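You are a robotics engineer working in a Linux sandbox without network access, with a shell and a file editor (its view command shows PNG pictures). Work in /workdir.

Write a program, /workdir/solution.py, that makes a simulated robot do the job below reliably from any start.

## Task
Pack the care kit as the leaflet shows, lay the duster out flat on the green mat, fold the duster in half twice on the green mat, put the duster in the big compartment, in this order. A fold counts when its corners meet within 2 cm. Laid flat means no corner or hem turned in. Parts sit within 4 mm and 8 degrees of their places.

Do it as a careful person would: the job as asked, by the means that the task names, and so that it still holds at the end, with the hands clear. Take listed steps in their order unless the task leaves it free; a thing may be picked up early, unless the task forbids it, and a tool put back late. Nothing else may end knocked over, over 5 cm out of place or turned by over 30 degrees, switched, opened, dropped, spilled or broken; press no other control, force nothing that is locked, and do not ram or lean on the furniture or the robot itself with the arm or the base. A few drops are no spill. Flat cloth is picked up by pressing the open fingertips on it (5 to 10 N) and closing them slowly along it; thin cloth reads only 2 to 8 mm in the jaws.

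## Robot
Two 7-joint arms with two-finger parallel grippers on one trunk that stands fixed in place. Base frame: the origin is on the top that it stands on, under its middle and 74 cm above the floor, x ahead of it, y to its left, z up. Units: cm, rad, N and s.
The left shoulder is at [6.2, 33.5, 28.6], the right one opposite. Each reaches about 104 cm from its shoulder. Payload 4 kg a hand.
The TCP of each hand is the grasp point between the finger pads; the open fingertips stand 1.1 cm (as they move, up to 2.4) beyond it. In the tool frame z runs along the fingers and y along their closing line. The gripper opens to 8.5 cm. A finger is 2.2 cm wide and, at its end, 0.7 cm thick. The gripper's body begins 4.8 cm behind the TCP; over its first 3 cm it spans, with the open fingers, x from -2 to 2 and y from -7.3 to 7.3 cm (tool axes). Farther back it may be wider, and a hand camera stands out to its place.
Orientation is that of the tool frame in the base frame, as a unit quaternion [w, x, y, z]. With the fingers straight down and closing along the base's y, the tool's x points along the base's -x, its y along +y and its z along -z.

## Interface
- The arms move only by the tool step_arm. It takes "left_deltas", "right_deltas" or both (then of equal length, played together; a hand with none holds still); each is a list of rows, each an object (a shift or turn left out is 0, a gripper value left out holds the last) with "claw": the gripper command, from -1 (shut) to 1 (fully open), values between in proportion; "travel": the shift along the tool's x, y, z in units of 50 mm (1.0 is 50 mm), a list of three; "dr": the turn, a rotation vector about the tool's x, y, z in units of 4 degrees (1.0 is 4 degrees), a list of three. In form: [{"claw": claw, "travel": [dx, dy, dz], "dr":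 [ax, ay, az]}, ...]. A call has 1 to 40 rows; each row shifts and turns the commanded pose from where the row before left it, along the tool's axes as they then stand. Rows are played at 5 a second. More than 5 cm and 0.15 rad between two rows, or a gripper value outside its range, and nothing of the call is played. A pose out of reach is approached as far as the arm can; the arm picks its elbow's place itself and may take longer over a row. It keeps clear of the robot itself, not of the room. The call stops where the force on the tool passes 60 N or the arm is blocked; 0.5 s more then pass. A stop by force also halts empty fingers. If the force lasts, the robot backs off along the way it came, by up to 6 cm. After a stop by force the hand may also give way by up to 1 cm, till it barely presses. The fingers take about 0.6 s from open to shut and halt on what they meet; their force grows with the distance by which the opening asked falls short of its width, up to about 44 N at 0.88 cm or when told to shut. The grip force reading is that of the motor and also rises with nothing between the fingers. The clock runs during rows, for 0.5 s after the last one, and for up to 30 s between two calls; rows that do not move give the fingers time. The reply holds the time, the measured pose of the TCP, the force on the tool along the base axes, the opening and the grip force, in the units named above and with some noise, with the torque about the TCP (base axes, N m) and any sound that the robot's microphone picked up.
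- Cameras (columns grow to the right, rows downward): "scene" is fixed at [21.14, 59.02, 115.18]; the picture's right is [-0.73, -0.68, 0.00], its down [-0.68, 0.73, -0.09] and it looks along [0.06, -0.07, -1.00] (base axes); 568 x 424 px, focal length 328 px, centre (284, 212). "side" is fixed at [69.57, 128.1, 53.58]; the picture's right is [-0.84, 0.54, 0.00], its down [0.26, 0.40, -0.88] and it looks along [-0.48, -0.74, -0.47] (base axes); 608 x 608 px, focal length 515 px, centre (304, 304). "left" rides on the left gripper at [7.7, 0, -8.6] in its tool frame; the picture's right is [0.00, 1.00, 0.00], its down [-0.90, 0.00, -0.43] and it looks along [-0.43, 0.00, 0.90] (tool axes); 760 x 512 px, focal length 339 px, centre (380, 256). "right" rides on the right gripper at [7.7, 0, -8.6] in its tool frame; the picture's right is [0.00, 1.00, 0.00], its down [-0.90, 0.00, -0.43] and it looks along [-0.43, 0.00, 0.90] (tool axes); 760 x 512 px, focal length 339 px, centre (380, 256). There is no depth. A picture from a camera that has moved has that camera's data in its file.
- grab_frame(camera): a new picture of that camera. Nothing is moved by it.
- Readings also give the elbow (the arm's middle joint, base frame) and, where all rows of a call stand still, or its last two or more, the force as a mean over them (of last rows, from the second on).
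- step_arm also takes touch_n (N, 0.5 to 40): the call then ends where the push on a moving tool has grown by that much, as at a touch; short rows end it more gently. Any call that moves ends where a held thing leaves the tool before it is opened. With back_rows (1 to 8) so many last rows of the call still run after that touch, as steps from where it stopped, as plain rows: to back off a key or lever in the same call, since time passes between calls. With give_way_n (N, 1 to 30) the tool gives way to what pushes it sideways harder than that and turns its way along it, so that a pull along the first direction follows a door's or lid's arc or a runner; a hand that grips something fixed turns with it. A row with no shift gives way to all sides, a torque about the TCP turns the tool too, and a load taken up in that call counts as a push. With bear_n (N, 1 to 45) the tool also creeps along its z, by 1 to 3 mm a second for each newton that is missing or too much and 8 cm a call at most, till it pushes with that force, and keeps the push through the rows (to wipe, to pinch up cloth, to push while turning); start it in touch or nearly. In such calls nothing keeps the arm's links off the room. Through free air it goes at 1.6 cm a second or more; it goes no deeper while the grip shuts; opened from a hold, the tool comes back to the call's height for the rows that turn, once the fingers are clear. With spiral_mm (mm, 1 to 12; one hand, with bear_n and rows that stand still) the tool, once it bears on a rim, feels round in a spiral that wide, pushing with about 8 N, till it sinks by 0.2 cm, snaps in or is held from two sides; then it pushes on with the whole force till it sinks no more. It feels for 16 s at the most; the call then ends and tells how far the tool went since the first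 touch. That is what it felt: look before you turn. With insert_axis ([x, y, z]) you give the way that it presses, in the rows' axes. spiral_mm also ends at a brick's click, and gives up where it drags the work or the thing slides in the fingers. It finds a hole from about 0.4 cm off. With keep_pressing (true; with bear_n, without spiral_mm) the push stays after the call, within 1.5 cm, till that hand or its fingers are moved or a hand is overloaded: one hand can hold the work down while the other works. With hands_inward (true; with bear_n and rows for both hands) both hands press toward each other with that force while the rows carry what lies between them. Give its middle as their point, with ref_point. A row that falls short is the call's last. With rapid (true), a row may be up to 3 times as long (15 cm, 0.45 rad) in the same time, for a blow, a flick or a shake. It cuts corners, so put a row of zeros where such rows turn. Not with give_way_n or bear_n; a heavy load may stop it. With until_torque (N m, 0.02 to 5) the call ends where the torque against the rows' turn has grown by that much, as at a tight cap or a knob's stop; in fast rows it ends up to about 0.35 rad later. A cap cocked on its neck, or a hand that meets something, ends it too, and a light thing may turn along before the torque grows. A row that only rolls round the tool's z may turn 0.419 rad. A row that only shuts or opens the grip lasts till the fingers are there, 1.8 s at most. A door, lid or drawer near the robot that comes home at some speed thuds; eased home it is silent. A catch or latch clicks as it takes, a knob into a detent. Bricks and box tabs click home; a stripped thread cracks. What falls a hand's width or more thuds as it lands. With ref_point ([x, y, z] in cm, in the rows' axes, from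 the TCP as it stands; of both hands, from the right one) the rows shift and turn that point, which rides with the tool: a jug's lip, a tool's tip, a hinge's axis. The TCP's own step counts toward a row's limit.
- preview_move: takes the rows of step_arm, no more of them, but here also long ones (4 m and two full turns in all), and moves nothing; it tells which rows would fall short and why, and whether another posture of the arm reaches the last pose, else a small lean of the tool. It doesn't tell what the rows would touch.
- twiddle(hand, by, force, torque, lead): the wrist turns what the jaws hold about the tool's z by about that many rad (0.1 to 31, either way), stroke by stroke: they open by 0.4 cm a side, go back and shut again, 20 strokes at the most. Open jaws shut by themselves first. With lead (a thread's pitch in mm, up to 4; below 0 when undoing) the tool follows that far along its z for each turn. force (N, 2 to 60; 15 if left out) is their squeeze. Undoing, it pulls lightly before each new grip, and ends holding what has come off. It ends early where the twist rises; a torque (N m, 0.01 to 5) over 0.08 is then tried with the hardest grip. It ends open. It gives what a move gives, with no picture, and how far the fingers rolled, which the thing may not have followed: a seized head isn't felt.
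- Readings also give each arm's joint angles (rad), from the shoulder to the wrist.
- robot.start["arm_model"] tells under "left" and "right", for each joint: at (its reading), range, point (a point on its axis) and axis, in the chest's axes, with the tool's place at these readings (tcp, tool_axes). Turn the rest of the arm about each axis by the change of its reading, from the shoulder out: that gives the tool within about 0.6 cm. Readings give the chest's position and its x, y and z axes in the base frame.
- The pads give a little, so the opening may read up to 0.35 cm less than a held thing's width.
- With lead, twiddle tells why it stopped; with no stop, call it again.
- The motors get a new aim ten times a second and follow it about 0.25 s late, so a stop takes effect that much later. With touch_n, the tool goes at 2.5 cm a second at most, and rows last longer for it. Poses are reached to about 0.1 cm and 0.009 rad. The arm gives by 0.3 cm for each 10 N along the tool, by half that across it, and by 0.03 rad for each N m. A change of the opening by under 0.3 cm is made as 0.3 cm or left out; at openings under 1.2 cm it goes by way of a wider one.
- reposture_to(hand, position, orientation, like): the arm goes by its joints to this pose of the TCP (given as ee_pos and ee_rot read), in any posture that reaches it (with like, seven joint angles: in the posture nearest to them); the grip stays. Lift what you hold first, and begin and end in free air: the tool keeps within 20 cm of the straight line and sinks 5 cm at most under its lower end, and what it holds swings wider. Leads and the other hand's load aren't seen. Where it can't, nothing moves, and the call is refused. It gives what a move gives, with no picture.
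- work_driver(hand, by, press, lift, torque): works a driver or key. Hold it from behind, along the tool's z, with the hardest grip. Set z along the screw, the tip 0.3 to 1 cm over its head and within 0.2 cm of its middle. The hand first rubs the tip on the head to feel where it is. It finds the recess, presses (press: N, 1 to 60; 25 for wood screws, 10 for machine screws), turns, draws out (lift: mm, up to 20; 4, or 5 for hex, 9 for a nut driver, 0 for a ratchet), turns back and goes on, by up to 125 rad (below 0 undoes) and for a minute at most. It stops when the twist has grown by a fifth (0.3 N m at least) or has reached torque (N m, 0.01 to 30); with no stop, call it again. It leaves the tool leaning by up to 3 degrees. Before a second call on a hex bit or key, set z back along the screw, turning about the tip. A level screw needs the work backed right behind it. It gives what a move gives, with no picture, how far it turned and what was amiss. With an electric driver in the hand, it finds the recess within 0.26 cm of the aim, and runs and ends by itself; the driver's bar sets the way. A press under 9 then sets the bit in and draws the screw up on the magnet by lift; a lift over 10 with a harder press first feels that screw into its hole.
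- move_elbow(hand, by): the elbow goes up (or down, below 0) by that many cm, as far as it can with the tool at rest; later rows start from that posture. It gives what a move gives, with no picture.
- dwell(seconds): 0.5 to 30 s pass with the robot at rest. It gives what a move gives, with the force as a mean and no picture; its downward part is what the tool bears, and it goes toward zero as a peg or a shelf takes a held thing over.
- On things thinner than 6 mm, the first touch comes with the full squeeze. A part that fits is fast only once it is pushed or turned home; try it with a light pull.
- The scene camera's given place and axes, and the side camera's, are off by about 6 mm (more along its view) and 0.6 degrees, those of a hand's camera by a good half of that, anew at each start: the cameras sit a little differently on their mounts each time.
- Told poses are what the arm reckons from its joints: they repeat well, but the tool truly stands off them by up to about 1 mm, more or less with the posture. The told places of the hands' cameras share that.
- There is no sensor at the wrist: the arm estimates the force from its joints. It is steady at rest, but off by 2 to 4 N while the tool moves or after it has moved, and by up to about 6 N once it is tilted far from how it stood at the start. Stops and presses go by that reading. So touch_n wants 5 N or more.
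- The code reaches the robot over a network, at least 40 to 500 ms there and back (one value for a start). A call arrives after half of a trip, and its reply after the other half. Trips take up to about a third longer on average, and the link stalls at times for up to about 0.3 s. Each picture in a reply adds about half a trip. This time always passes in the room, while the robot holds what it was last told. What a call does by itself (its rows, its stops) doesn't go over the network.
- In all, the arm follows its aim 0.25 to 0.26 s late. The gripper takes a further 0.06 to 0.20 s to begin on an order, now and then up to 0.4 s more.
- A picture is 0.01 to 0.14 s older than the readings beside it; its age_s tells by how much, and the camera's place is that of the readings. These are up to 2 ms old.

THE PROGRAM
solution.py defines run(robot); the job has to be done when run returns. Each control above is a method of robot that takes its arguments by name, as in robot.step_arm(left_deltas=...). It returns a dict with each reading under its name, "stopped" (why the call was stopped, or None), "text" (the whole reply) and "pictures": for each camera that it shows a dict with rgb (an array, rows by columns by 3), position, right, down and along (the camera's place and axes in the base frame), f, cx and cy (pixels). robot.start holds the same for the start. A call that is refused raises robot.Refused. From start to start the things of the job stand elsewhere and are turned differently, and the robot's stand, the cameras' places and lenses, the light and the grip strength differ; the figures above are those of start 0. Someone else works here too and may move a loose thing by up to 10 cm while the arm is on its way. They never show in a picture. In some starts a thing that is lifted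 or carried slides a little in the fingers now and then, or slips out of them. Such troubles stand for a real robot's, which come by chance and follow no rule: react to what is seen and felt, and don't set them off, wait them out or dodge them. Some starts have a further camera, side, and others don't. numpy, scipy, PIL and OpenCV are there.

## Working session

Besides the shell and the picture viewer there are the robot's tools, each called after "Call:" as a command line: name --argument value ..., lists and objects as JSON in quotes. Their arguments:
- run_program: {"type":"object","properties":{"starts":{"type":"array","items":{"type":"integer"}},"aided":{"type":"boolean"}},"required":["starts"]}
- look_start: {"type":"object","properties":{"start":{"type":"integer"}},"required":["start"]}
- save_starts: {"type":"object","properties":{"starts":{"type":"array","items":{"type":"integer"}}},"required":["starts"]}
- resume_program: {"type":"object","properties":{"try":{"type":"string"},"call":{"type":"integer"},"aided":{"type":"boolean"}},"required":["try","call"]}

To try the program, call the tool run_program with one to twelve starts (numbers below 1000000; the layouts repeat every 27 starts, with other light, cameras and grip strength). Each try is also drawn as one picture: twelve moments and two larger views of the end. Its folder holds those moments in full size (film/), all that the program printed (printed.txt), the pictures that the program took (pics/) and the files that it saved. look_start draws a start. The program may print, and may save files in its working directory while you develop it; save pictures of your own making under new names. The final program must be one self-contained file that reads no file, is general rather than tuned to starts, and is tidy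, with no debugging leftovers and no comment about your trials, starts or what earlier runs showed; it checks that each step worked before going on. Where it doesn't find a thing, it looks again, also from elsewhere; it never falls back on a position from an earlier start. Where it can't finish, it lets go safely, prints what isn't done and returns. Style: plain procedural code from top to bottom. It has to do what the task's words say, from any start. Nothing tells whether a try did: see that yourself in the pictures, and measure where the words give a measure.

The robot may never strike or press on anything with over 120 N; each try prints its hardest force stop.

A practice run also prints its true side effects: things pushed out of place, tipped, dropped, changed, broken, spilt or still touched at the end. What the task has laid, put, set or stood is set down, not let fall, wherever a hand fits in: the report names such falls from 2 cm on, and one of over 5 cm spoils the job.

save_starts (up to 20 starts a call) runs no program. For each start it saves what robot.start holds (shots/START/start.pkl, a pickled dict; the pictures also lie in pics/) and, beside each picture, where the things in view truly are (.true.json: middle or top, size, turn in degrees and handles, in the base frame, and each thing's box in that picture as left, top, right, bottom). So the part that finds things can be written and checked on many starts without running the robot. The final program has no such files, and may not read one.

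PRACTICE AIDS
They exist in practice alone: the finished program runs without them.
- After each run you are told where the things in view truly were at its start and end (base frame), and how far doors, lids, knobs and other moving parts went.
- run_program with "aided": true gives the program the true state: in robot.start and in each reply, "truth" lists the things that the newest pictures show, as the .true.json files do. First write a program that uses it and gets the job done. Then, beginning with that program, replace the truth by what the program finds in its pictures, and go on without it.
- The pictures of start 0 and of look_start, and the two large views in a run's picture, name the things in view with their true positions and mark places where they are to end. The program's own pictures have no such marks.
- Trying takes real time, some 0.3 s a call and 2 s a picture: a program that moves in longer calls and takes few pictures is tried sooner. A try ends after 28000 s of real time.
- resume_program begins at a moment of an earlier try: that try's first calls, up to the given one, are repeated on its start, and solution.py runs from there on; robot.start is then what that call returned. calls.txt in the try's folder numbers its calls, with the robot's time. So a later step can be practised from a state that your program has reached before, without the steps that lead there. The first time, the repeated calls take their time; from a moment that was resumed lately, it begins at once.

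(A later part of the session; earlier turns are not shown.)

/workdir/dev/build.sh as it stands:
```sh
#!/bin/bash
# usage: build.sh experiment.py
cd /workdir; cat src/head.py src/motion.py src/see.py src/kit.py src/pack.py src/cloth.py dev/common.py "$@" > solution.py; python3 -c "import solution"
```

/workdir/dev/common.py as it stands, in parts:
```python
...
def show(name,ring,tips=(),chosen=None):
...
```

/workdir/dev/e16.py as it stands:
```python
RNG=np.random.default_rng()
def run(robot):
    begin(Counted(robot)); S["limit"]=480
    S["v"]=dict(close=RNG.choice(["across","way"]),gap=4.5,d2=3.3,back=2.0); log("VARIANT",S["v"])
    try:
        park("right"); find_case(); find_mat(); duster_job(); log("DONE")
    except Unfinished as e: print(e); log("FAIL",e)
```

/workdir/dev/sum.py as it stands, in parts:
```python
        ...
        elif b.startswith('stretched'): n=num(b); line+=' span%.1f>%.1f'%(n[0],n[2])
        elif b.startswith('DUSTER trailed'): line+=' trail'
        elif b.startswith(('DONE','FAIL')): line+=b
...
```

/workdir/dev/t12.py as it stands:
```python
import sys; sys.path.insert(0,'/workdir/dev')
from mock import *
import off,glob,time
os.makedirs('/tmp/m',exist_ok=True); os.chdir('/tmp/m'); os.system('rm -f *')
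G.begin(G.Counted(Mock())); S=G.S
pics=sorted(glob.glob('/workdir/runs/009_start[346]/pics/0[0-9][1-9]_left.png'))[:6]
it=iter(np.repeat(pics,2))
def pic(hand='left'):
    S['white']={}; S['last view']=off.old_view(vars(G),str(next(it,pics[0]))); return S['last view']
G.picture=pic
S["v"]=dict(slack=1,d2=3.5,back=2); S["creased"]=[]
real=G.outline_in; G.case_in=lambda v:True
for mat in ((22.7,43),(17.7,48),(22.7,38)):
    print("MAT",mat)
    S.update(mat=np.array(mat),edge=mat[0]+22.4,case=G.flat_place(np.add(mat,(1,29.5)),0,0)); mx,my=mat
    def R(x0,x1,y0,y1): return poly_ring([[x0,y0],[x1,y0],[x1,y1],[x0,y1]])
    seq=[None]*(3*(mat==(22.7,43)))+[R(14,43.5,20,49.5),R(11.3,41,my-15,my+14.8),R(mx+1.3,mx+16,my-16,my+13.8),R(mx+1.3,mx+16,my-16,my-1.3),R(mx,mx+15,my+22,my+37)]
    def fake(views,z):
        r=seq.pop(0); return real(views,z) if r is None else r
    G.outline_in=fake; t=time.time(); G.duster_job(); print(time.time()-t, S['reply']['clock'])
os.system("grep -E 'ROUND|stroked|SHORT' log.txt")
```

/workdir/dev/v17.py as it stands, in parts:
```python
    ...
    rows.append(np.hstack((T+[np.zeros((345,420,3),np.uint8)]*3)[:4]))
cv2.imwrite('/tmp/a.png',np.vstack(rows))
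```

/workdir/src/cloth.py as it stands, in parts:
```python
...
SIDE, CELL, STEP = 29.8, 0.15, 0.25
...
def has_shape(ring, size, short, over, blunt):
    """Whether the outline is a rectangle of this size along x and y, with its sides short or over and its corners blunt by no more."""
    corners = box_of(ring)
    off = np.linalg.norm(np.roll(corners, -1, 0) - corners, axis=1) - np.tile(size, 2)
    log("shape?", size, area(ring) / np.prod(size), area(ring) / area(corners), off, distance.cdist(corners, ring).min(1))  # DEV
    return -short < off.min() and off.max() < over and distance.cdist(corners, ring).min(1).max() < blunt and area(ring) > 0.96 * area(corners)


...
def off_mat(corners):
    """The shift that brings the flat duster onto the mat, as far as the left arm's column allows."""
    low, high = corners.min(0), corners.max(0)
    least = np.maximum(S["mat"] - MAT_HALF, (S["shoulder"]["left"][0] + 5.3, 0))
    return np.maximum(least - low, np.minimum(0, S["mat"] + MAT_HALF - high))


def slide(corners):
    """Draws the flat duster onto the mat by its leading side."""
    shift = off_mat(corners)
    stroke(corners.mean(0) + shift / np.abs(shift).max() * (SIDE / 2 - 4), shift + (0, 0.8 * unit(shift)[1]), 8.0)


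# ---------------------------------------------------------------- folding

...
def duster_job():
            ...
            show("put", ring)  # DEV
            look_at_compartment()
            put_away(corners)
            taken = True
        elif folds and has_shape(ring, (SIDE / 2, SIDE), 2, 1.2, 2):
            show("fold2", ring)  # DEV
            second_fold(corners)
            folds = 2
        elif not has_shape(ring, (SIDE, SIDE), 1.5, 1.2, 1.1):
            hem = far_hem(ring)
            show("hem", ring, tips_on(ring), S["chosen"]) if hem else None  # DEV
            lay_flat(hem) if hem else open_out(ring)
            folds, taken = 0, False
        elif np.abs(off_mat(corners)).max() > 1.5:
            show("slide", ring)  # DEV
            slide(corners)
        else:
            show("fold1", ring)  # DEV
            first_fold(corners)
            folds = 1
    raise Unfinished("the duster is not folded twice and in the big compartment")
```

```bash
cd /workdir; python3 - <<'EOF'
s=open('dev/t12.py').read()
s=s.replace('S["v"]=dict(slack=1,d2=3.5,back=2)','S["v"]=dict(close="way",gap=4.5,d2=3.5,back=2)')
s=s.replace("[R(14,43.5,20,49.5),","[R(14,mx+22.3,20,49.5),R(12,36.5,20,49.5),R(14,mx+22.3,20,49.5),R(11.3,41,my-15,my+14.8),")
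open('dev/t12.py','w').write(s)
s=open('dev/sum.py').read()
s=s.replace("        elif b.startswith('DUSTER trailed')","        elif b.startswith('rim'): line+=' '+b\n        elif b.startswith('DUSTER trailed')")
open('dev/sum.py','w').write(s)
EOF
python3 dev/t12.py 2>&1 | tail -50 | cut -c1-160
```

```text
[3 t10 r0] ROUND 1 one
[18 t39 r1] ROUND 2 pair
[26 t61 r1] SHORT {left: [[36.53 49.12 34.31 -1.58 -0.18 -0.05] [36.53 40.17 34.31 -1.58 -0.18 -0.05] [0.35 0.34 0.89 1.78 -0.28 1.16 -1.33]], right: [[36.10 10
[32 t77 r1] ROUND 3 pair
[40 t97 r2] SHORT {left: [[36.53 49.12 34.31 -2.29 -0.18 -0.05] [36.53 40.45 34.31 -2.29 -0.18 -0.05] [0.35 0.34 0.89 1.78 -0.28 1.16 -0.61]], right: [[36.07 10
[46 t113 r2] ROUND 4 slide
[49 t121 r2] stroked [23.75 45.65] [-2.69 5.81] [0.00 0.00 0.00]
[53 t132 r2] ROUND 5 hem
[68 t173 r2] SHORT {left: [[47.31 52.49 5.38 -0.25 -0.26 -1.02] [47.31 50.62 5.38 -0.25 -0.26 -1.02] [0.35 0.34 0.89 1.78 -0.28 1.16 -2.15]], right: [[47.31 17.
[74 t192 r2] ROUND 6 fold1
[87 t221 r3] ROUND 7 fold1
[100 t251 r3] ROUND 8 fold2
[112 t277 r3] ROUND 9 put
[125 t307 r3] stroked [27.20 72.50] [0 -2] [0.00 0.00 0.00]
[134 t332 r4] ROUND 10 hem
[143 t353 r4] ROUND 11 hem
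[158 t391 r4] SHORT {left: [[42.31 52.49 5.38 -0.25 -0.26 -1.02] [42.31 50.62 5.38 -0.25 -0.26 -1.02] [0.35 0.34 0.89 1.78 -0.28 1.16 -2.10]], right: [[42.31 17
[164 t411 r4] ROUND 12 fold1
[177 t441 r5] ROUND 13 fold1
[190 t471 r5] ROUND 14 fold2
[202 t498 r5] ROUND 15 put
[215 t528 r5] stroked [22.20 77.50] [0 -2] [0.00 0.00 0.00]
[224 t549 r6] ROUND 16 slide
[227 t555 r6] stroked [18.60 35.16] [-2.69 0.13] [0.00 0.00 0.00]
[231 t564 r6] ROUND 17 hem
[246 t605 r6] SHORT {left: [[47.31 52.49 5.38 -0.25 -0.26 -1.02] [47.31 50.62 5.38 -0.25 -0.26 -1.02] [0.35 0.34 0.89 1.78 -0.28 1.16 -2.15]], right: [[47.31 17
[252 t624 r6] ROUND 18 fold1
[265 t653 r6] ROUND 19 fold1
[278 t681 r7] ROUND 20 fold2
[290 t708 r7] ROUND 21 put
[303 t737 r7] stroked [27.20 67.50] [0 -2] [0.00 0.00 0.00]
MAT (22.7, 43)
3.567481279373169 324.40000000000003
MAT (17.7, 48)
1.8734064102172852 541.3999999999994
MAT (22.7, 38)
1.8042426109313965 754.9999999999992
```

```bash
cd /workdir; python3 - <<'EOF'
s=open('src/cloth.py').read()
a=s.index("def slide(corners)"); b=s.index("# ---------------------------------------------------------------- folding")
s=s[:a]+s[b:]
s=s.replace('''        elif not has_shape(ring, (SIDE, SIDE), 1.5, 1.2, 1.1):''','''        elif not has_shape(ring, (SIDE, SIDE), 1.5, 1.2, 1.1) or np.abs(off_mat(corners)).max() > 1.8:''')
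s=s.replace('''        elif np.abs(off_mat(corners)).max() > 1.5:
            show("slide", ring)  # DEV
            slide(corners)
''','')
open('src/cloth.py','w').write(s)
EOF
dev/build.sh dev/e16.py
```

```text
(no output)
```

Call:
run_program --starts '[55,56,61,57,58,59,60,62]' --aided true

```text
start 55: the program ran to its end; ended at 497 s after 216 calls; force stops 0; side effects: none; picture: runs/051_start55/film.png
truly, at the start (base frame, cm): string wax stick middle [11.3, 97.1, 3.2], turned -39.0 degrees; cleaner bottle middle [-5.5, 83.9, 4.3], turned -74.0 degrees; lemon oil bottle middle [32.3, 96.5, 3.8], turned -24.0 degrees; pick tin middle [5.5, 87.5, 1.5], turned -25.0 degrees; steel slide middle [12.1, 92.8, 2.8], turned -87.0 degrees; fret eraser middle [20.6, 97.4, 1.4], turned 137.0 degrees; string winder middle [20.3, 88.8, 1.1], turned -173.0 degrees; duster middle [20.9, 14.8, 2.3], its own corners [[12.5, 11.1, 0.6], [16.4, 16.3, 0.1], [24.0, 23.3, 0.1], [21.7, 5.9, 0.1]], 21% lying open; green mat top [17.7, 43.0, 0.2], turned 90.0 degrees; big compartment top [25.2, 72.5, 0.6], turned 90.0 degrees; leaflet middle [-12.1, 58.0, 13.3], turned 88.0 degrees; care case middle [18.7, 72.5, 1.3], turned 90.0 degrees; folded teal t-shirt middle [20.0, -12.5, 3.1], turned 91.0 degrees; folded teal t-shirt middle [19.7, -12.9, 1.0], turned 89.0 degrees
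truly, at the end (base frame, cm): string wax stick middle [11.3, 97.1, 3.2], turned -39.0 degrees; cleaner bottle middle [-5.5, 83.9, 4.3], turned -74.0 degrees; lemon oil bottle middle [32.3, 96.5, 3.8], turned -24.0 degrees; pick tin middle [5.5, 87.5, 1.5], turned -25.0 degrees; steel slide middle [12.1, 92.8, 2.8], turned -87.0 degrees; fret eraser middle [20.6, 97.4, 1.4], turned 137.0 degrees; string winder middle [20.3, 88.8, 1.1], turned -173.0 degrees; duster middle [25.4, 36.8, 1.5], its own corners [[24.6, 50.6, 1.1], [30.0, 37.0, 0.3], [25.0, 18.4, 0.3], [28.2, 33.6, 1.4]], 33% lying open; green mat top [17.7, 43.0, 0.2], turned 90.0 degrees; big compartment top [25.2, 72.5, 0.6], turned 90.0 degrees; folded teal t-shirt middle [20.0, -12.5, 3.1], turned 91.0 degrees; folded teal t-shirt middle [19.7, -12.9, 1.0], turned 89.0 degrees
dev limit

start 56: the program ran to its end; ended at 498 s after 187 calls; force stops 0; side effects: none; picture: runs/051_start56/film.png
truly, at the start (base frame, cm): string wax stick middle [37.8, 91.0, 3.2], turned 4.0 degrees; cleaner bottle middle [-3.2, 95.6, 4.3], turned 31.0 degrees; lemon oil bottle middle [18.8, 93.0, 3.8], turned 83.0 degrees; pick tin middle [12.0, 92.4, 1.5], turned 27.0 degrees; steel slide middle [24.1, 97.7, 2.8], turned -95.0 degrees; fret eraser middle [8.5, 99.2, 1.4], turned -104.0 degrees; string winder middle [32.9, 99.2, 1.1], turned 172.0 degrees; duster middle [26.6, 16.5, 2.2], its own corners [[18.0, 14.0, 0.1], [21.7, 19.1, 0.1], [30.4, 24.4, 1.1], [27.4, 4.6, 0.1]], 20% lying open; green mat top [17.7, 48.0, 0.2], turned 90.0 degrees; big compartment top [25.2, 77.5, 0.6], turned 90.0 degrees; care case middle [18.7, 77.5, 1.3], turned 90.0 degrees; folded teal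 t-shirt middle [20.0, -7.5, 3.1], turned 91.0 degrees; leaflet middle [-13.9, 59.7, 13.3], turned 85.0 degrees; folded teal t-shirt middle [19.7, -7.9, 1.0], turned 89.0 degrees
truly, at the end (base frame, cm): string wax stick middle [37.8, 91.0, 3.2], turned 4.0 degrees; cleaner bottle middle [-3.2, 95.6, 4.3], turned 31.0 degrees; lemon oil bottle middle [18.8, 93.0, 3.8], turned 83.0 degrees; pick tin middle [12.0, 92.4, 1.5], turned 27.0 degrees; steel slide middle [24.1, 97.7, 2.8], turned -95.0 degrees; fret eraser middle [8.5, 99.2, 1.4], turned -104.0 degrees; string winder middle [32.9, 99.2, 1.1], turned 172.0 degrees; duster middle [14.9, 36.3, 0.8], its own corners [[13.9, 15.2, 0.3], [26.7, 40.6, 0.3], [14.7, 54.6, 2.2], [23.5, 36.7, 0.3]], 40% lying open; green mat top [17.7, 48.0, 0.2], turned 90.0 degrees; big compartment top [25.2, 77.5, 0.6], turned 90.0 degrees; folded teal t-shirt middle [18.4, -8.4, 3.1], turned 93.0 degrees; folded teal t-shirt middle [18.1, -8.5, 1.0], turned 90.0 degrees
dev limit

start 61: the program ran to its end; ended at 489 s after 205 calls; force stops 0; side effects: none; picture: runs/051_start61/film.png
truly, at the start (base frame, cm): string wax stick middle [19.3, 90.3, 3.2], turned -130.0 degrees; cleaner bottle middle [3.8, 83.5, 4.3], turned 11.0 degrees; lemon oil bottle middle [13.9, 89.2, 3.8], turned 61.0 degrees; pick tin middle [18.0, 82.9, 1.5], turned -179.0 degrees; steel slide middle [43.8, 76.6, 2.8], turned -18.0 degrees; fret eraser middle [24.4, 81.5, 1.4], turned 139.0 degrees; string winder middle [38.0, 88.0, 1.1], turned 66.0 degrees; duster middle [26.1, 9.9, 2.3], its own corners [[17.6, 5.2, 0.8], [20.7, 10.3, 0.1], [28.3, 19.4, 0.1], [27.3, 2.5, 0.1]], 20% lying open; green mat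 top [22.7, 38.0, 0.2], turned 90.0 degrees; big compartment top [30.2, 67.5, 0.6], turned 90.0 degrees; leaflet middle [-10.9, 62.1, 13.3], turned 88.0 degrees; care case middle [23.7, 67.5, 1.3], turned 90.0 degrees; folded teal t-shirt middle [25.0, -17.5, 3.1], turned 91.0 degrees; folded teal t-shirt middle [24.7, -17.9, 1.0], turned 89.0 degrees
truly, at the end (base frame, cm): string wax stick middle [19.3, 90.3, 3.2], turned -130.0 degrees; cleaner bottle middle [3.8, 83.5, 4.3], turned 11.0 degrees; lemon oil bottle middle [13.9, 89.2, 3.8], turned 61.0 degrees; pick tin middle [18.0, 82.9, 1.5], turned -179.0 degrees; steel slide middle [43.8, 76.6, 2.8], turned -18.0 degrees; fret eraser middle [24.4, 81.5, 1.4], turned 139.0 degrees; string winder middle [38.0, 88.0, 1.1], turned 66.0 degrees; duster middle [24.1, 27.2, 0.7], its own corners [[36.7, 11.4, 0.1], [36.3, 40.9, 0.8], [14.4, 37.2, 2.0], [12.8, 18.7, 1.0]], 73% lying open; green mat top [22.7, 38.0, 0.2], turned 90.0 degrees; big compartment top [30.2, 67.5, 0.6], turned 90.0 degrees; folded teal t-shirt middle [25.0, -17.5, 3.1], turned 91.0 degrees; folded teal t-shirt middle [24.7, -17.9, 1.0], turned 89.0 degrees
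dev limit

start 57: the program ran to its end; ended at 483 s after 194 calls; force stops 0; side effects: none; picture: runs/051_start57/film.png
truly, at the start (base frame, cm): string wax stick middle [16.0, 87.8, 3.2], turned 7.0 degrees; cleaner bottle middle [2.7, 84.4, 4.3], turned -70.0 degrees; lemon oil bottle middle [10.5, 96.0, 3.8], turned 105.0 degrees; pick tin middle [21.5, 87.2, 1.5], turned 87.0 degrees; steel slide middle [15.1, 92.9, 2.8], turned 88.0 degrees; fret eraser middle [28.2, 90.1, 1.4], turned -70.0 degrees; string winder middle [39.1, 91.7, 1.1], turned 58.0 degrees; duster middle [29.1, 12.0, 2.3], its own corners [[21.3, 8.4, 0.1], [23.7, 17.4, 0.1], [30.7, 21.2, 0.1], [30.7, 1.8, 0.1]], 20% lying open; green mat top [22.7, 43.0, 0.2], turned 90.0 degrees; big compartment top [30.2, 72.5, 0.6], turned 90.0 degrees; folded teal t-shirt middle [25.0, -12.5, 3.1], turned 91.0 degrees; folded teal t-shirt middle [24.7, -12.9, 1.0], turned 89.0 degrees; care case middle [23.7, 72.5, 1.3], turned 90.0 degrees
truly, at the end (base frame, cm): string wax stick middle [16.0, 87.8, 3.2], turned 7.0 degrees; cleaner bottle middle [2.7, 84.4, 4.3], turned -70.0 degrees; lemon oil bottle middle [10.5, 96.0, 3.8], turned 105.0 degrees; pick tin middle [21.5, 87.2, 1.5], turned 87.0 degrees; steel slide middle [15.1, 92.9, 2.8], turned 88.0 degrees; fret eraser middle [28.2, 90.1, 1.4], turned -70.0 degrees; string winder middle [39.1, 91.7, 1.1], turned 58.0 degrees; duster middle [24.9, 42.1, 0.4], its own corners [[11.2, 56.7, 1.6], [12.5, 29.0, 2.1], [39.2, 26.9, 0.3], [40.2, 56.2, 0.3]], 100% lying open; green mat top [22.7, 43.0, 0.2], turned 90.0 degrees; big compartment top [30.1, 72.2, 0.6], turned 89.0 degrees; folded teal t-shirt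 middle [25.0, -12.5, 3.1], turned 91.0 degrees; folded teal t-shirt middle [24.7, -12.9, 1.0], turned 89.0 degrees
dev limit

start 58: the program ran to its end; ended at 500 s after 208 calls; force stops 0; side effects: none; picture: runs/051_start58/film.png
truly, at the start (base frame, cm): string wax stick middle [26.2, 94.6, 3.2], turned -139.0 degrees; cleaner bottle middle [12.6, 87.4, 4.3], turned -90.0 degrees; lemon oil bottle middle [35.0, 97.3, 3.8], turned 161.0 degrees; pick tin middle [20.3, 89.6, 1.5], turned 109.0 degrees; steel slide middle [8.6, 95.1, 2.8], turned -39.0 degrees; fret eraser middle [27.1, 85.8, 1.4], turned 90.0 degrees; string winder middle [38.0, 88.4, 1.1], turned -98.0 degrees; duster middle [33.4, 13.4, 2.0], its own corners [[25.3, 7.7, 1.4], [28.7, 14.6, 0.1], [32.6, 21.8, 0.1], [38.0, 4.3, 0.6]], 22% lying open; green mat top [22.7, 43.0, 0.2], turned 90.0 degrees; big compartment top [30.2, 72.5, 0.6], turned 90.0 degrees; leaflet middle [-10.3, 69.3, 13.3], turned 89.0 degrees; care case middle [23.7, 72.5, 1.3], turned 90.0 degrees; folded teal t-shirt middle [25.0, -12.5, 3.1], turned 91.0 degrees; folded teal t-shirt middle [24.7, -12.9, 1.0], turned 89.0 degrees
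truly, at the end (base frame, cm): string wax stick middle [26.2, 94.6, 3.2], turned -139.0 degrees; cleaner bottle middle [12.6, 87.4, 4.3], turned -90.0 degrees; lemon oil bottle middle [35.0, 97.3, 3.8], turned 161.0 degrees; pick tin middle [20.3, 89.6, 1.5], turned 109.0 degrees; steel slide middle [8.6, 95.1, 2.8], turned -39.0 degrees; fret eraser middle [27.1, 85.8, 1.4], turned 90.0 degrees; string winder middle [38.0, 88.4, 1.1], turned -98.0 degrees; duster middle [36.6, 32.5, 1.0], its own corners [[42.8, 16.2, 0.7], [29.8, 29.2, 1.0], [39.8, 50.4, 0.4], [45.0, 24.1, 1.8]], 49% lying open; green mat top [22.7, 43.0, 0.2], turned 90.0 degrees; big compartment top [30.2, 72.5, 0.6], turned 90.0 degrees; folded teal t-shirt middle [25.0, -12.5, 3.1], turned 91.0 degrees; folded teal t-shirt middle [24.7, -12.9, 1.0], turned 89.0 degrees
dev limit

start 59: the program ran to its end; ended at 495 s after 190 calls; force stops 0; side effects: none; picture: runs/051_start59/film.png
truly, at the start (base frame, cm): string wax stick middle [41.3, 96.2, 3.2], turned -179.0 degrees; cleaner bottle middle [5.5, 88.9, 4.3], turned -45.0 degrees; lemon oil bottle middle [8.4, 94.9, 3.8], turned -82.0 degrees; pick tin middle [22.9, 88.5, 1.5], turned -11.0 degrees; steel slide middle [17.0, 93.7, 2.8], turned -153.0 degrees; fret eraser middle [-4.8, 88.5, 1.4], turned 64.0 degrees; string winder middle [38.9, 88.1, 1.1], turned -20.0 degrees; duster middle [22.7, 15.2, 2.2], its own corners [[13.7, 12.6, 0.1], [18.6, 17.8, 0.1], [25.0, 24.4, 0.1], [23.3, 5.7, 0.6]], 23% lying open; green mat top [22.7, 43.0, 0.2], turned 90.0 degrees; big compartment top [30.2, 72.5, 0.6], turned 90.0 degrees; leaflet middle [-9.5, 60.1, 13.3], turned 85.0 degrees; care case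 middle [23.7, 72.5, 1.3], turned 90.0 degrees; folded teal t-shirt middle [25.0, -12.5, 3.1], turned 91.0 degrees; folded teal t-shirt middle [24.7, -12.9, 1.0], turned 89.0 degrees
truly, at the end (base frame, cm): string wax stick middle [41.3, 96.2, 3.2], turned -179.0 degrees; cleaner bottle middle [5.5, 88.9, 4.3], turned -45.0 degrees; lemon oil bottle middle [8.4, 94.9, 3.8], turned -82.0 degrees; pick tin middle [22.9, 88.5, 1.5], turned -11.0 degrees; steel slide middle [17.0, 93.7, 2.8], turned -153.0 degrees; fret eraser middle [-4.8, 88.5, 1.4], turned 64.0 degrees; string winder middle [38.9, 88.1, 1.1], turned -20.0 degrees; duster middle [20.5, 27.6, 0.7], its own corners [[17.5, 8.0, 0.8], [29.9, 27.9, 0.3], [19.2, 48.1, 0.3], [35.0, 25.2, 0.5]], 52% lying open; green mat top [22.7, 43.0, 0.2], turned 90.0 degrees; big compartment top [30.2, 72.5, 0.6], turned 90.0 degrees; folded teal t-shirt middle [25.0, -12.5, 3.1], turned 91.0 degrees; folded teal t-shirt middle [24.7, -12.9, 1.0], turned 89.0 degrees
dev limit

start 60: the program ran to its end; ended at 496 s after 203 calls; force stops 0; side effects: none; picture: runs/051_start60/film.png
truly, at the start (base frame, cm): string wax stick middle [39.6, 85.6, 3.2], turned -10.0 degrees; cleaner bottle middle [30.4, 88.5, 4.3], turned 44.0 degrees; lemon oil bottle middle [5.2, 88.8, 3.8], turned -57.0 degrees; pick tin middle [22.1, 88.5, 1.5], turned 106.0 degrees; steel slide middle [12.6, 93.7, 2.8], turned -65.0 degrees; fret eraser middle [7.9, 96.2, 1.4], turned -170.0 degrees; string winder middle [38.5, 92.6, 1.1], turned -22.0 degrees; duster middle [24.7, 13.6, 2.3], its own corners [[16.1, 11.6, 0.1], [20.7, 16.2, 0.1], [29.2, 21.1, 0.1], [23.6, 4.2, 0.1]], 20% lying open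; green mat top [22.7, 43.0, 0.2], turned 90.0 degrees; big compartment top [30.2, 72.5, 0.6], turned 90.0 degrees; leaflet middle [-12.8, 64.3, 13.3], turned 89.0 degrees; folded teal t-shirt middle [25.0, -12.5, 3.1], turned 91.0 degrees; care case middle [23.7, 72.5, 1.3], turned 90.0 degrees; folded teal t-shirt middle [24.7, -12.9, 1.0], turned 89.0 degrees
truly, at the end (base frame, cm): string wax stick middle [39.6, 85.6, 3.2], turned -10.0 degrees; cleaner bottle middle [30.4, 88.5, 4.3], turned 44.0 degrees; lemon oil bottle middle [5.2, 88.8, 3.8], turned -57.0 degrees; pick tin middle [22.1, 88.5, 1.5], turned 106.0 degrees; steel slide middle [12.6, 93.7, 2.8], turned -65.0 degrees; fret eraser middle [7.9, 96.2, 1.4], turned -170.0 degrees; string winder middle [38.5, 92.6, 1.1], turned -22.0 degrees; duster middle [19.9, 32.6, 0.9], its own corners [[26.3, 14.4, 0.7], [32.1, 42.6, 0.3], [19.1, 43.5, 0.5], [22.6, 28.8, 0.4]], 53% lying open; green mat top [22.7, 43.0, 0.2], turned 90.0 degrees; big compartment top [30.2, 72.5, 0.6], turned 90.0 degrees; folded teal t-shirt middle [25.0, -12.5, 3.1], turned 91.0 degrees; folded teal t-shirt middle [24.7, -12.9, 1.0], turned 89.0 degrees
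dev limit

start 62: the program ran to its end; ended at 493 s after 186 calls; force stops 0; side effects: none; picture: runs/051_start62/film.png
truly, at the start (base frame, cm): string wax stick middle [33.6, 86.8, 3.2], turned 63.0 degrees; cleaner bottle middle [13.5, 88.6, 4.3], turned -116.0 degrees; lemon oil bottle middle [17.9, 94.6, 3.8], turned 54.0 degrees; pick tin middle [0.4, 86.2, 1.5], turned -55.0 degrees; steel slide middle [25.0, 93.0, 2.8], turned -115.0 degrees; fret eraser middle [24.7, 86.3, 1.4], turned 92.0 degrees; string winder middle [37.9, 93.8, 1.1], turned -173.0 degrees; duster middle [27.8, 12.0, 2.7], its own corners [[23.2, 5.8, 0.4], [25.0, 12.7, 0.1], [28.4, 20.7, 0.1], [28.4, 4.9, 0.1]], 18% lying open; green mat top [22.7, 43.0, 0.2], turned 90.0 degrees; big compartment top [30.2, 72.5, 0.6], turned 90.0 degrees; care case middle [23.7, 72.5, 1.3], turned 90.0 degrees; leaflet middle [-11.5, 56.0, 13.3], turned 89.0 degrees; folded teal t-shirt middle [25.0, -12.5, 3.1], turned 91.0 degrees; folded teal t-shirt middle [24.7, -12.9, 1.0], turned 89.0 degrees
truly, at the end (base frame, cm): string wax stick middle [33.6, 86.8, 3.2], turned 63.0 degrees; cleaner bottle middle [13.5, 88.6, 4.3], turned -116.0 degrees; lemon oil bottle middle [17.9, 94.6, 3.8], turned 54.0 degrees; pick tin middle [0.4, 86.2, 1.5], turned -55.0 degrees; steel slide middle [25.0, 93.0, 2.8], turned -115.0 degrees; fret eraser middle [24.7, 86.3, 1.4], turned 92.0 degrees; string winder middle [37.9, 93.8, 1.1], turned -173.0 degrees; duster middle [27.0, 37.5, 1.5], its own corners [[30.0, 38.9, 1.1], [24.7, 43.2, 4.1], [23.0, 21.8, 0.1], [26.3, 29.5, 4.1]], 22% lying open; green mat top [22.7, 43.0, 0.2], turned 90.0 degrees; big compartment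 top [30.2, 72.5, 0.6], turned 90.0 degrees; folded teal t-shirt middle [25.0, -12.5, 3.1], turned 91.0 degrees; folded teal t-shirt middle [24.7, -12.9, 1.0], turned 89.0 degrees
dev limit
```

```bash
cd /workdir; python3 dev/sum.py 051
```

```text
== 051_start55 {close: way, gap: 4.50, d2: 3.30, back: 2.00}
 -> 0.21
1 one [0.48@6.3] trail -> 0.36
2 one [0.24@6.8] trail -> 0.34
3 one [0.65@3.6] trail -> 0.30
4 one [0.19@4.1] trail -> 0.30
5 one [0.24@3.6] trail -> 0.33
6 pair [0.31@6.6 0.00@4.4] -> 0.33
7 pair [0.31@8.1 0.00@4.9] -> 0.33
8 pair [0.36@7.3 0.24@5.3] SHORT span0.0>0.2 -> 0.32
9 pair [0.31@5.3 0.31@3.5] SHORT span0.0>-0.1 -> 0.34
10 pair [0.60@5.8 0.72@4.6] SHORT span0.0>0.2 -> 0.34
11 pair SHORT [0.41@5.0 0.19@4.3] SHORT span0.0>0.0 -> 0.30
12 one SHORT [0.48@4.1] trail -> 0.33
13 endFAIL dev limit
== 051_start56 {close: across, gap: 4.50, d2: 3.30, back: 2.00}
 -> 0.20
1 one [0.52@6.3] trail -> 0.26
2 one [0.21@6.7] trail -> 0.31
3 one [0.57@5.0] trail -> 0.36
4 pair [0.52@5.2 0.16@6.4] SHORT span0.0>0.2 -> 0.53
5 pair [0.23@5.9 0.16@7.3] SHORT span-0.0>0.1 -> 0.78
6 hem rim 18.64 47.12 [0.21@2.4 0.23@1.5] SHORT span0.0>-0.1 SHORT SHORT -> 0.98 z1.2,1.0,2.8,0.1 | a0.26 1.07 s-11.6,-1.4,-25.8,0.9 b1.0,0.5,0.1,0.2
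7 hem SHORT SHORT SHORT -> 0.54
8 one SHORT [0.21@1.0] SHORT trail -> 0.32
9 pair [0.39@6.4 0.29@3.8] SHORT span0.0>0.3 -> 0.32
10 pair [0.44@6.7 0.29@6.4] SHORT span0.0>0.3 -> 0.40
11 endFAIL dev limit
== 051_start57 {close: across, gap: 4.50, d2: 3.30, back: 2.00}
 -> 0.20
1 one [0.64@5.6] trail -> 0.21
2 one [0.60@4.2] trail -> 0.23
3 one [0.32@4.8] trail -> 0.39
4 one [0.28@6.6] trail -> 0.44
5 pair [0.20@5.7 0.20@2.5] SHORT span0.0>0.2 -> 0.52
6 pair [0.20@6.0 0.20@3.5] SHORT span0.0>0.3 -> 0.76
7 hem rim 19.07 48.32 [0.16@2.2 0.24@1.2] SHORT span0.0>0.4 -> 0.98 z1.1,1.4,0.8,0.3 | a0.97 0.99 s-0.9,-0.6,0.2,-0.5 b1.3,0.4,0.5,0.3
8 hem rim 23.57 52.82 [0.20@1.9 0.20@2.3] SHORT span0.0>0.0 -> 0.98 z0.3,0.3,0.3,0.5 | a0.96 1.00 s-0.6,0.1,-0.0,-1.7 b0.4,1.0,0.4,0.3
9 hem rim 23.05 52.37 [0.88@2.5 0.24@2.0] SHORT span0.0>-0.1 -> 1.00 z1.6,2.1,0.3,0.3
10 endFAIL dev limit
== 051_start58 {close: way, gap: 4.50, d2: 3.30, back: 2.00}
 -> 0.22
1 one [0.43@4.8] trail -> 0.25
2 one [0.31@6.2] trail -> 0.37
3 one [0.12@2.0] -> 0.36
4 one [0.07@2.7] -> 0.36
5 one [0.24@3.7] trail -> 0.29
6 one [0.36@1.7] trail -> 0.34
7 one [0.31@4.8] trail -> 0.42
8 pair [0.36@6.2 0.24@4.4] SHORT span0.0>0.2 -> 0.46
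9 one SHORT [0.00@2.1] -> 0.47
10 one [0.19@2.6] trail -> 0.37
11 hem rim 19.51 49.18 [0.00@3.9 0.29@3.1] -> 0.49
12 hem -> 0.49
13 endFAIL dev limit
== 051_start59 {close: across, gap: 4.50, d2: 3.30, back: 2.00}
 -> 0.23
1 one [0.24@6.7] trail -> 0.41
2 pair [0.29@6.0 0.88@6.5] SHORT span0.0>0.1 -> 0.37
3 pair [0.29@9.1 0.48@6.5] SHORT span0.0>-0.0 -> 0.36
4 pair [0.44@7.0 0.24@5.0] SHORT span0.0>0.0 -> 0.46
5 pair SHORT [2.20@5.1 2.20@7.5] -> 0.46
6 pair [0.15@5.6 0.33@5.9] SHORT span0.0>0.1 -> 0.52
7 hem SHORT -> 0.52
8 hem SHORT -> 0.52
9 hem SHORT -> 0.52
10 hem SHORT -> 0.52
11 hem SHORT -> 0.52
12 hem SHORT -> 0.52
13 hem SHORT -> 0.52
14 hem SHORT -> 0.52
15 endFAIL dev limit
== 051_start60 {close: way, gap: 4.50, d2: 3.30, back: 2.00}
 -> 0.20
1 one [0.36@4.0] trail -> 0.24
2 one [0.28@3.7] trail -> 0.31
3 one [0.20@2.6] trail -> 0.30
4 one [0.72@5.8] trail -> 0.34
5 pair [0.24@4.0 0.28@5.6] SHORT span0.0>0.1 -> 0.51
6 pair [0.24@5.5 0.24@5.3] SHORT span0.0>-0.2 -> 0.54
7 pair [0.20@4.7 0.52@5.6] SHORT span0.0>0.1 -> 0.35
8 pair [0.16@4.6 0.80@5.5] SHORT span0.0>0.1 -> 0.33
9 one [0.28@4.6] trail -> 0.37
10 pair [0.44@4.3 0.48@5.8] SHORT span0.0>0.1 -> 0.36
11 pair [0.36@4.5 0.20@4.8] SHORT span0.0>0.1 -> 0.53
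12 endFAIL dev limit
== 051_start61 {close: way, gap: 4.50, d2: 3.30, back: 2.00}
 -> 0.20
1 one [0.36@4.8] trail -> 0.36
2 one [0.00@7.8] -> 0.37
3 one [0.40@4.4] trail -> 0.30
4 one [0.23@1.1] trail -> 0.34
5 one [0.21@4.7] trail -> 0.39
6 one [0.27@1.8] trail -> 0.26
7 one [0.32@5.2] trail -> 0.39
8 pair [0.27@0.7 0.00@4.2] -> 0.39
9 pair [0.84@1.7 0.00@5.6] -> 0.38
10 pair [0.17@1.4 0.00@5.2] -> 0.38
11 pair [0.32@1.1 0.00@4.7] -> 0.38
12 pair [0.44@1.3 0.21@4.9] SHORT span0.0>0.0 -> 0.73
13 endFAIL dev limit
== 051_start62 {close: way, gap: 4.50, d2: 3.30, back: 2.00}
 -> 0.18
1 one [0.24@5.3] trail -> 0.36
2 one [0.20@5.8] trail -> 0.26
3 one [0.28@4.4] trail -> 0.26
4 one [0.20@5.2] trail -> 0.32
5 one [0.48@2.4] trail -> 0.38
6 one [0.36@1.2] trail -> 0.38
7 pair [0.28@2.9 0.32@3.9] SHORT span0.0>-0.2 -> 0.32
8 pair [0.28@4.3 0.36@5.0] SHORT span0.0>0.1 -> 0.38
9 pair [0.24@4.1 0.40@4.5] SHORT span0.0>0.2 -> 0.38
10 one [0.32@4.0] trail -> 0.22
11 endFAIL dev limit
```

```bash
cd /workdir; cat > dev/vm.py <<'EOF'
"""vm.py RUN start[:lo-hi]...: montage of round pictures"""
import sys,glob,cv2,numpy as np
T=[]
for a in sys.argv[2:]:
    s,_,r=a.partition(':'); F=sorted(glob.glob(f'/workdir/runs/{sys.argv[1]}_start{s}/v??.png'))
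    if r: lo,hi=map(int,r.split('-')); F=F[lo-1:hi]
    for f in F:
        im=cv2.imread(f); cv2.putText(im,s,(310,15),0,0.5,(0,0,255),2); T.append(im)
n=6; T+=[np.zeros_like(T[0])]*(-len(T)%n)
cv2.imwrite('/tmp/a.png',np.vstack([np.hstack(T[i:i+n]) for i in range(0,len(T),n)]))
EOF
python3 dev/vm.py 051 57:1-10 56:4-8 59:5-7 60:4-9
```

```text
(no output)
```

View /tmp/a.png

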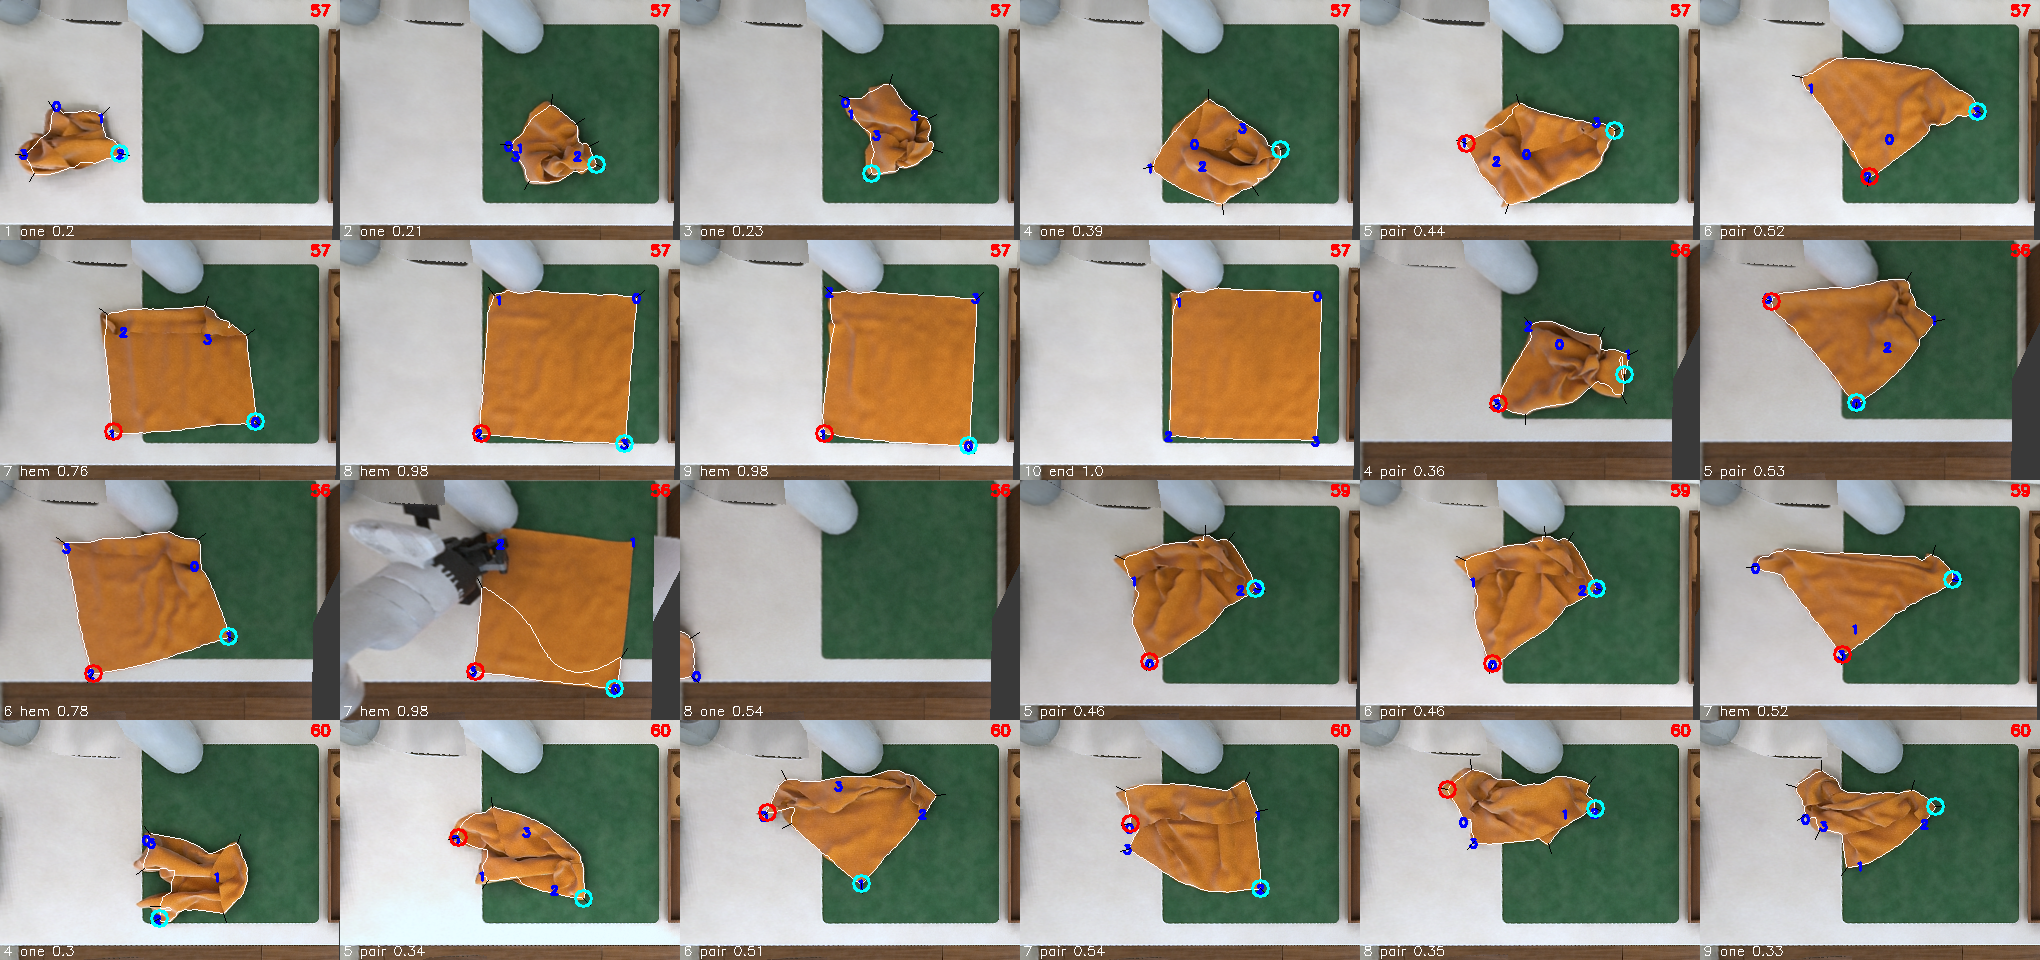

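```bash
cd /workdir; python3 dev/vm.py 051 55:1-6 61:1-6 62:1-6 58:1-6; grep -h "SHORT" runs/051_start56/log.txt | grep -v "changed by as much" | cut -c1-420 | head -4; grep -h SHORT runs/051_start59/log.txt | grep -v "changed by as much" | cut -c1-420 | head -2
```

```text
[121 t295 r1015] SHORT {left: [[12.80 59.19 12.35 -2.83 0.00 0.00] [12.76 59.26 5.64 -2.83 0.00 0.00] [-1.61 0.47 -0.37 2.40 0.52 0.34 0.47]], right: [[14.00 34.08 12.36 -0.16 -0.81 0.12] [14.03 33.95 3.43 -0.16 -0.81 0.11] [1.07 1.41 -0.26 0.54 -0.52 1.48 1.96]]} None right hand out of reach, approached as far as the arm can: row 1 (row 1: the arm would meet the robot's body; short by 2.1 cm and 0.0 rad)
[122 t296 r1019] SHORT {right: [[32.14 -17.91 21.99 -1.57 -0.06 -0.04] [14.02 33.95 3.44 -0.16 -0.81 0.11] [1.07 1.41 -0.26 0.54 -0.52 1.48 1.96]]} None right hand out of reach, approached as far as the arm can: row 1 (row 1: the arm would meet the robot's body; short by 4.8 cm and 0.0 rad)
[128 t309 r1069] SHORT {left: [[36.49 53.11 12.85 -1.69 0.00 0.00] [36.57 16.43 32.44 -2.99 -0.15 0.18] [0.57 0.26 0.02 1.52 0.07 1.58 -0.71]]} None left hand out of reach, approached as far as the arm can: row 4 (row 4: the arm would meet the other arm; short by 3.1 cm and 0.122 rad)
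[129 t311 r1075] SHORT {right: [[34.10 33.95 12.84 -1.69 0.03 0.08] [14.03 33.95 3.42 -0.16 -0.81 0.11] [1.06 1.41 -0.26 0.54 -0.52 1.48 1.96]]} None right hand out of reach, approached as far as the arm can: row 1 (row 1: the arm would meet the other arm; short by 1.1 cm and 0.105 rad)
[91 t233 r828] SHORT {left: [[19.52 38.88 2.67 -1.34 0.17 -0.73] [19.34 38.56 2.92 -1.34 0.17 -0.75] [-1.29 0.85 -0.04 2.41 -0.57 0.65 0.04]], right: [[30.08 25.07 2.55 -4.03 0.00 0.00] [30.51 25.34 2.71 -4.03 0.02 0.02] [1.38 1.05 0.47 1.12 -0.46 1.04 -1.79]]} stopped in row 5 (left hand): the held thing left the tool; the commanded pose is now the measured one left_mean force: [-1.56, 1.72, 7.98] | right_mean force
[118 t315 r1060] SHORT {left: [[18.65 41.12 7.85 -0.97 0.00 0.00] [19.14 41.47 12.77 -0.97 -0.10 -0.06] [-0.71 0.08 -0.14 2.53 0.02 0.65 -1.61]], right: [[28.53 26.63 7.85 -0.97 0.00 0.00] [28.59 26.36 12.79 -0.98 -0.00 -0.01] [1.22 0.93 0.03 0.95 -0.03 1.26 0.98]]} None left hand out of reach, approached as far as the arm can: row 2 (row 2: joint 4 at its end (1 is at the shoulder); short by 0.3 cm and 0.105 rad)
```

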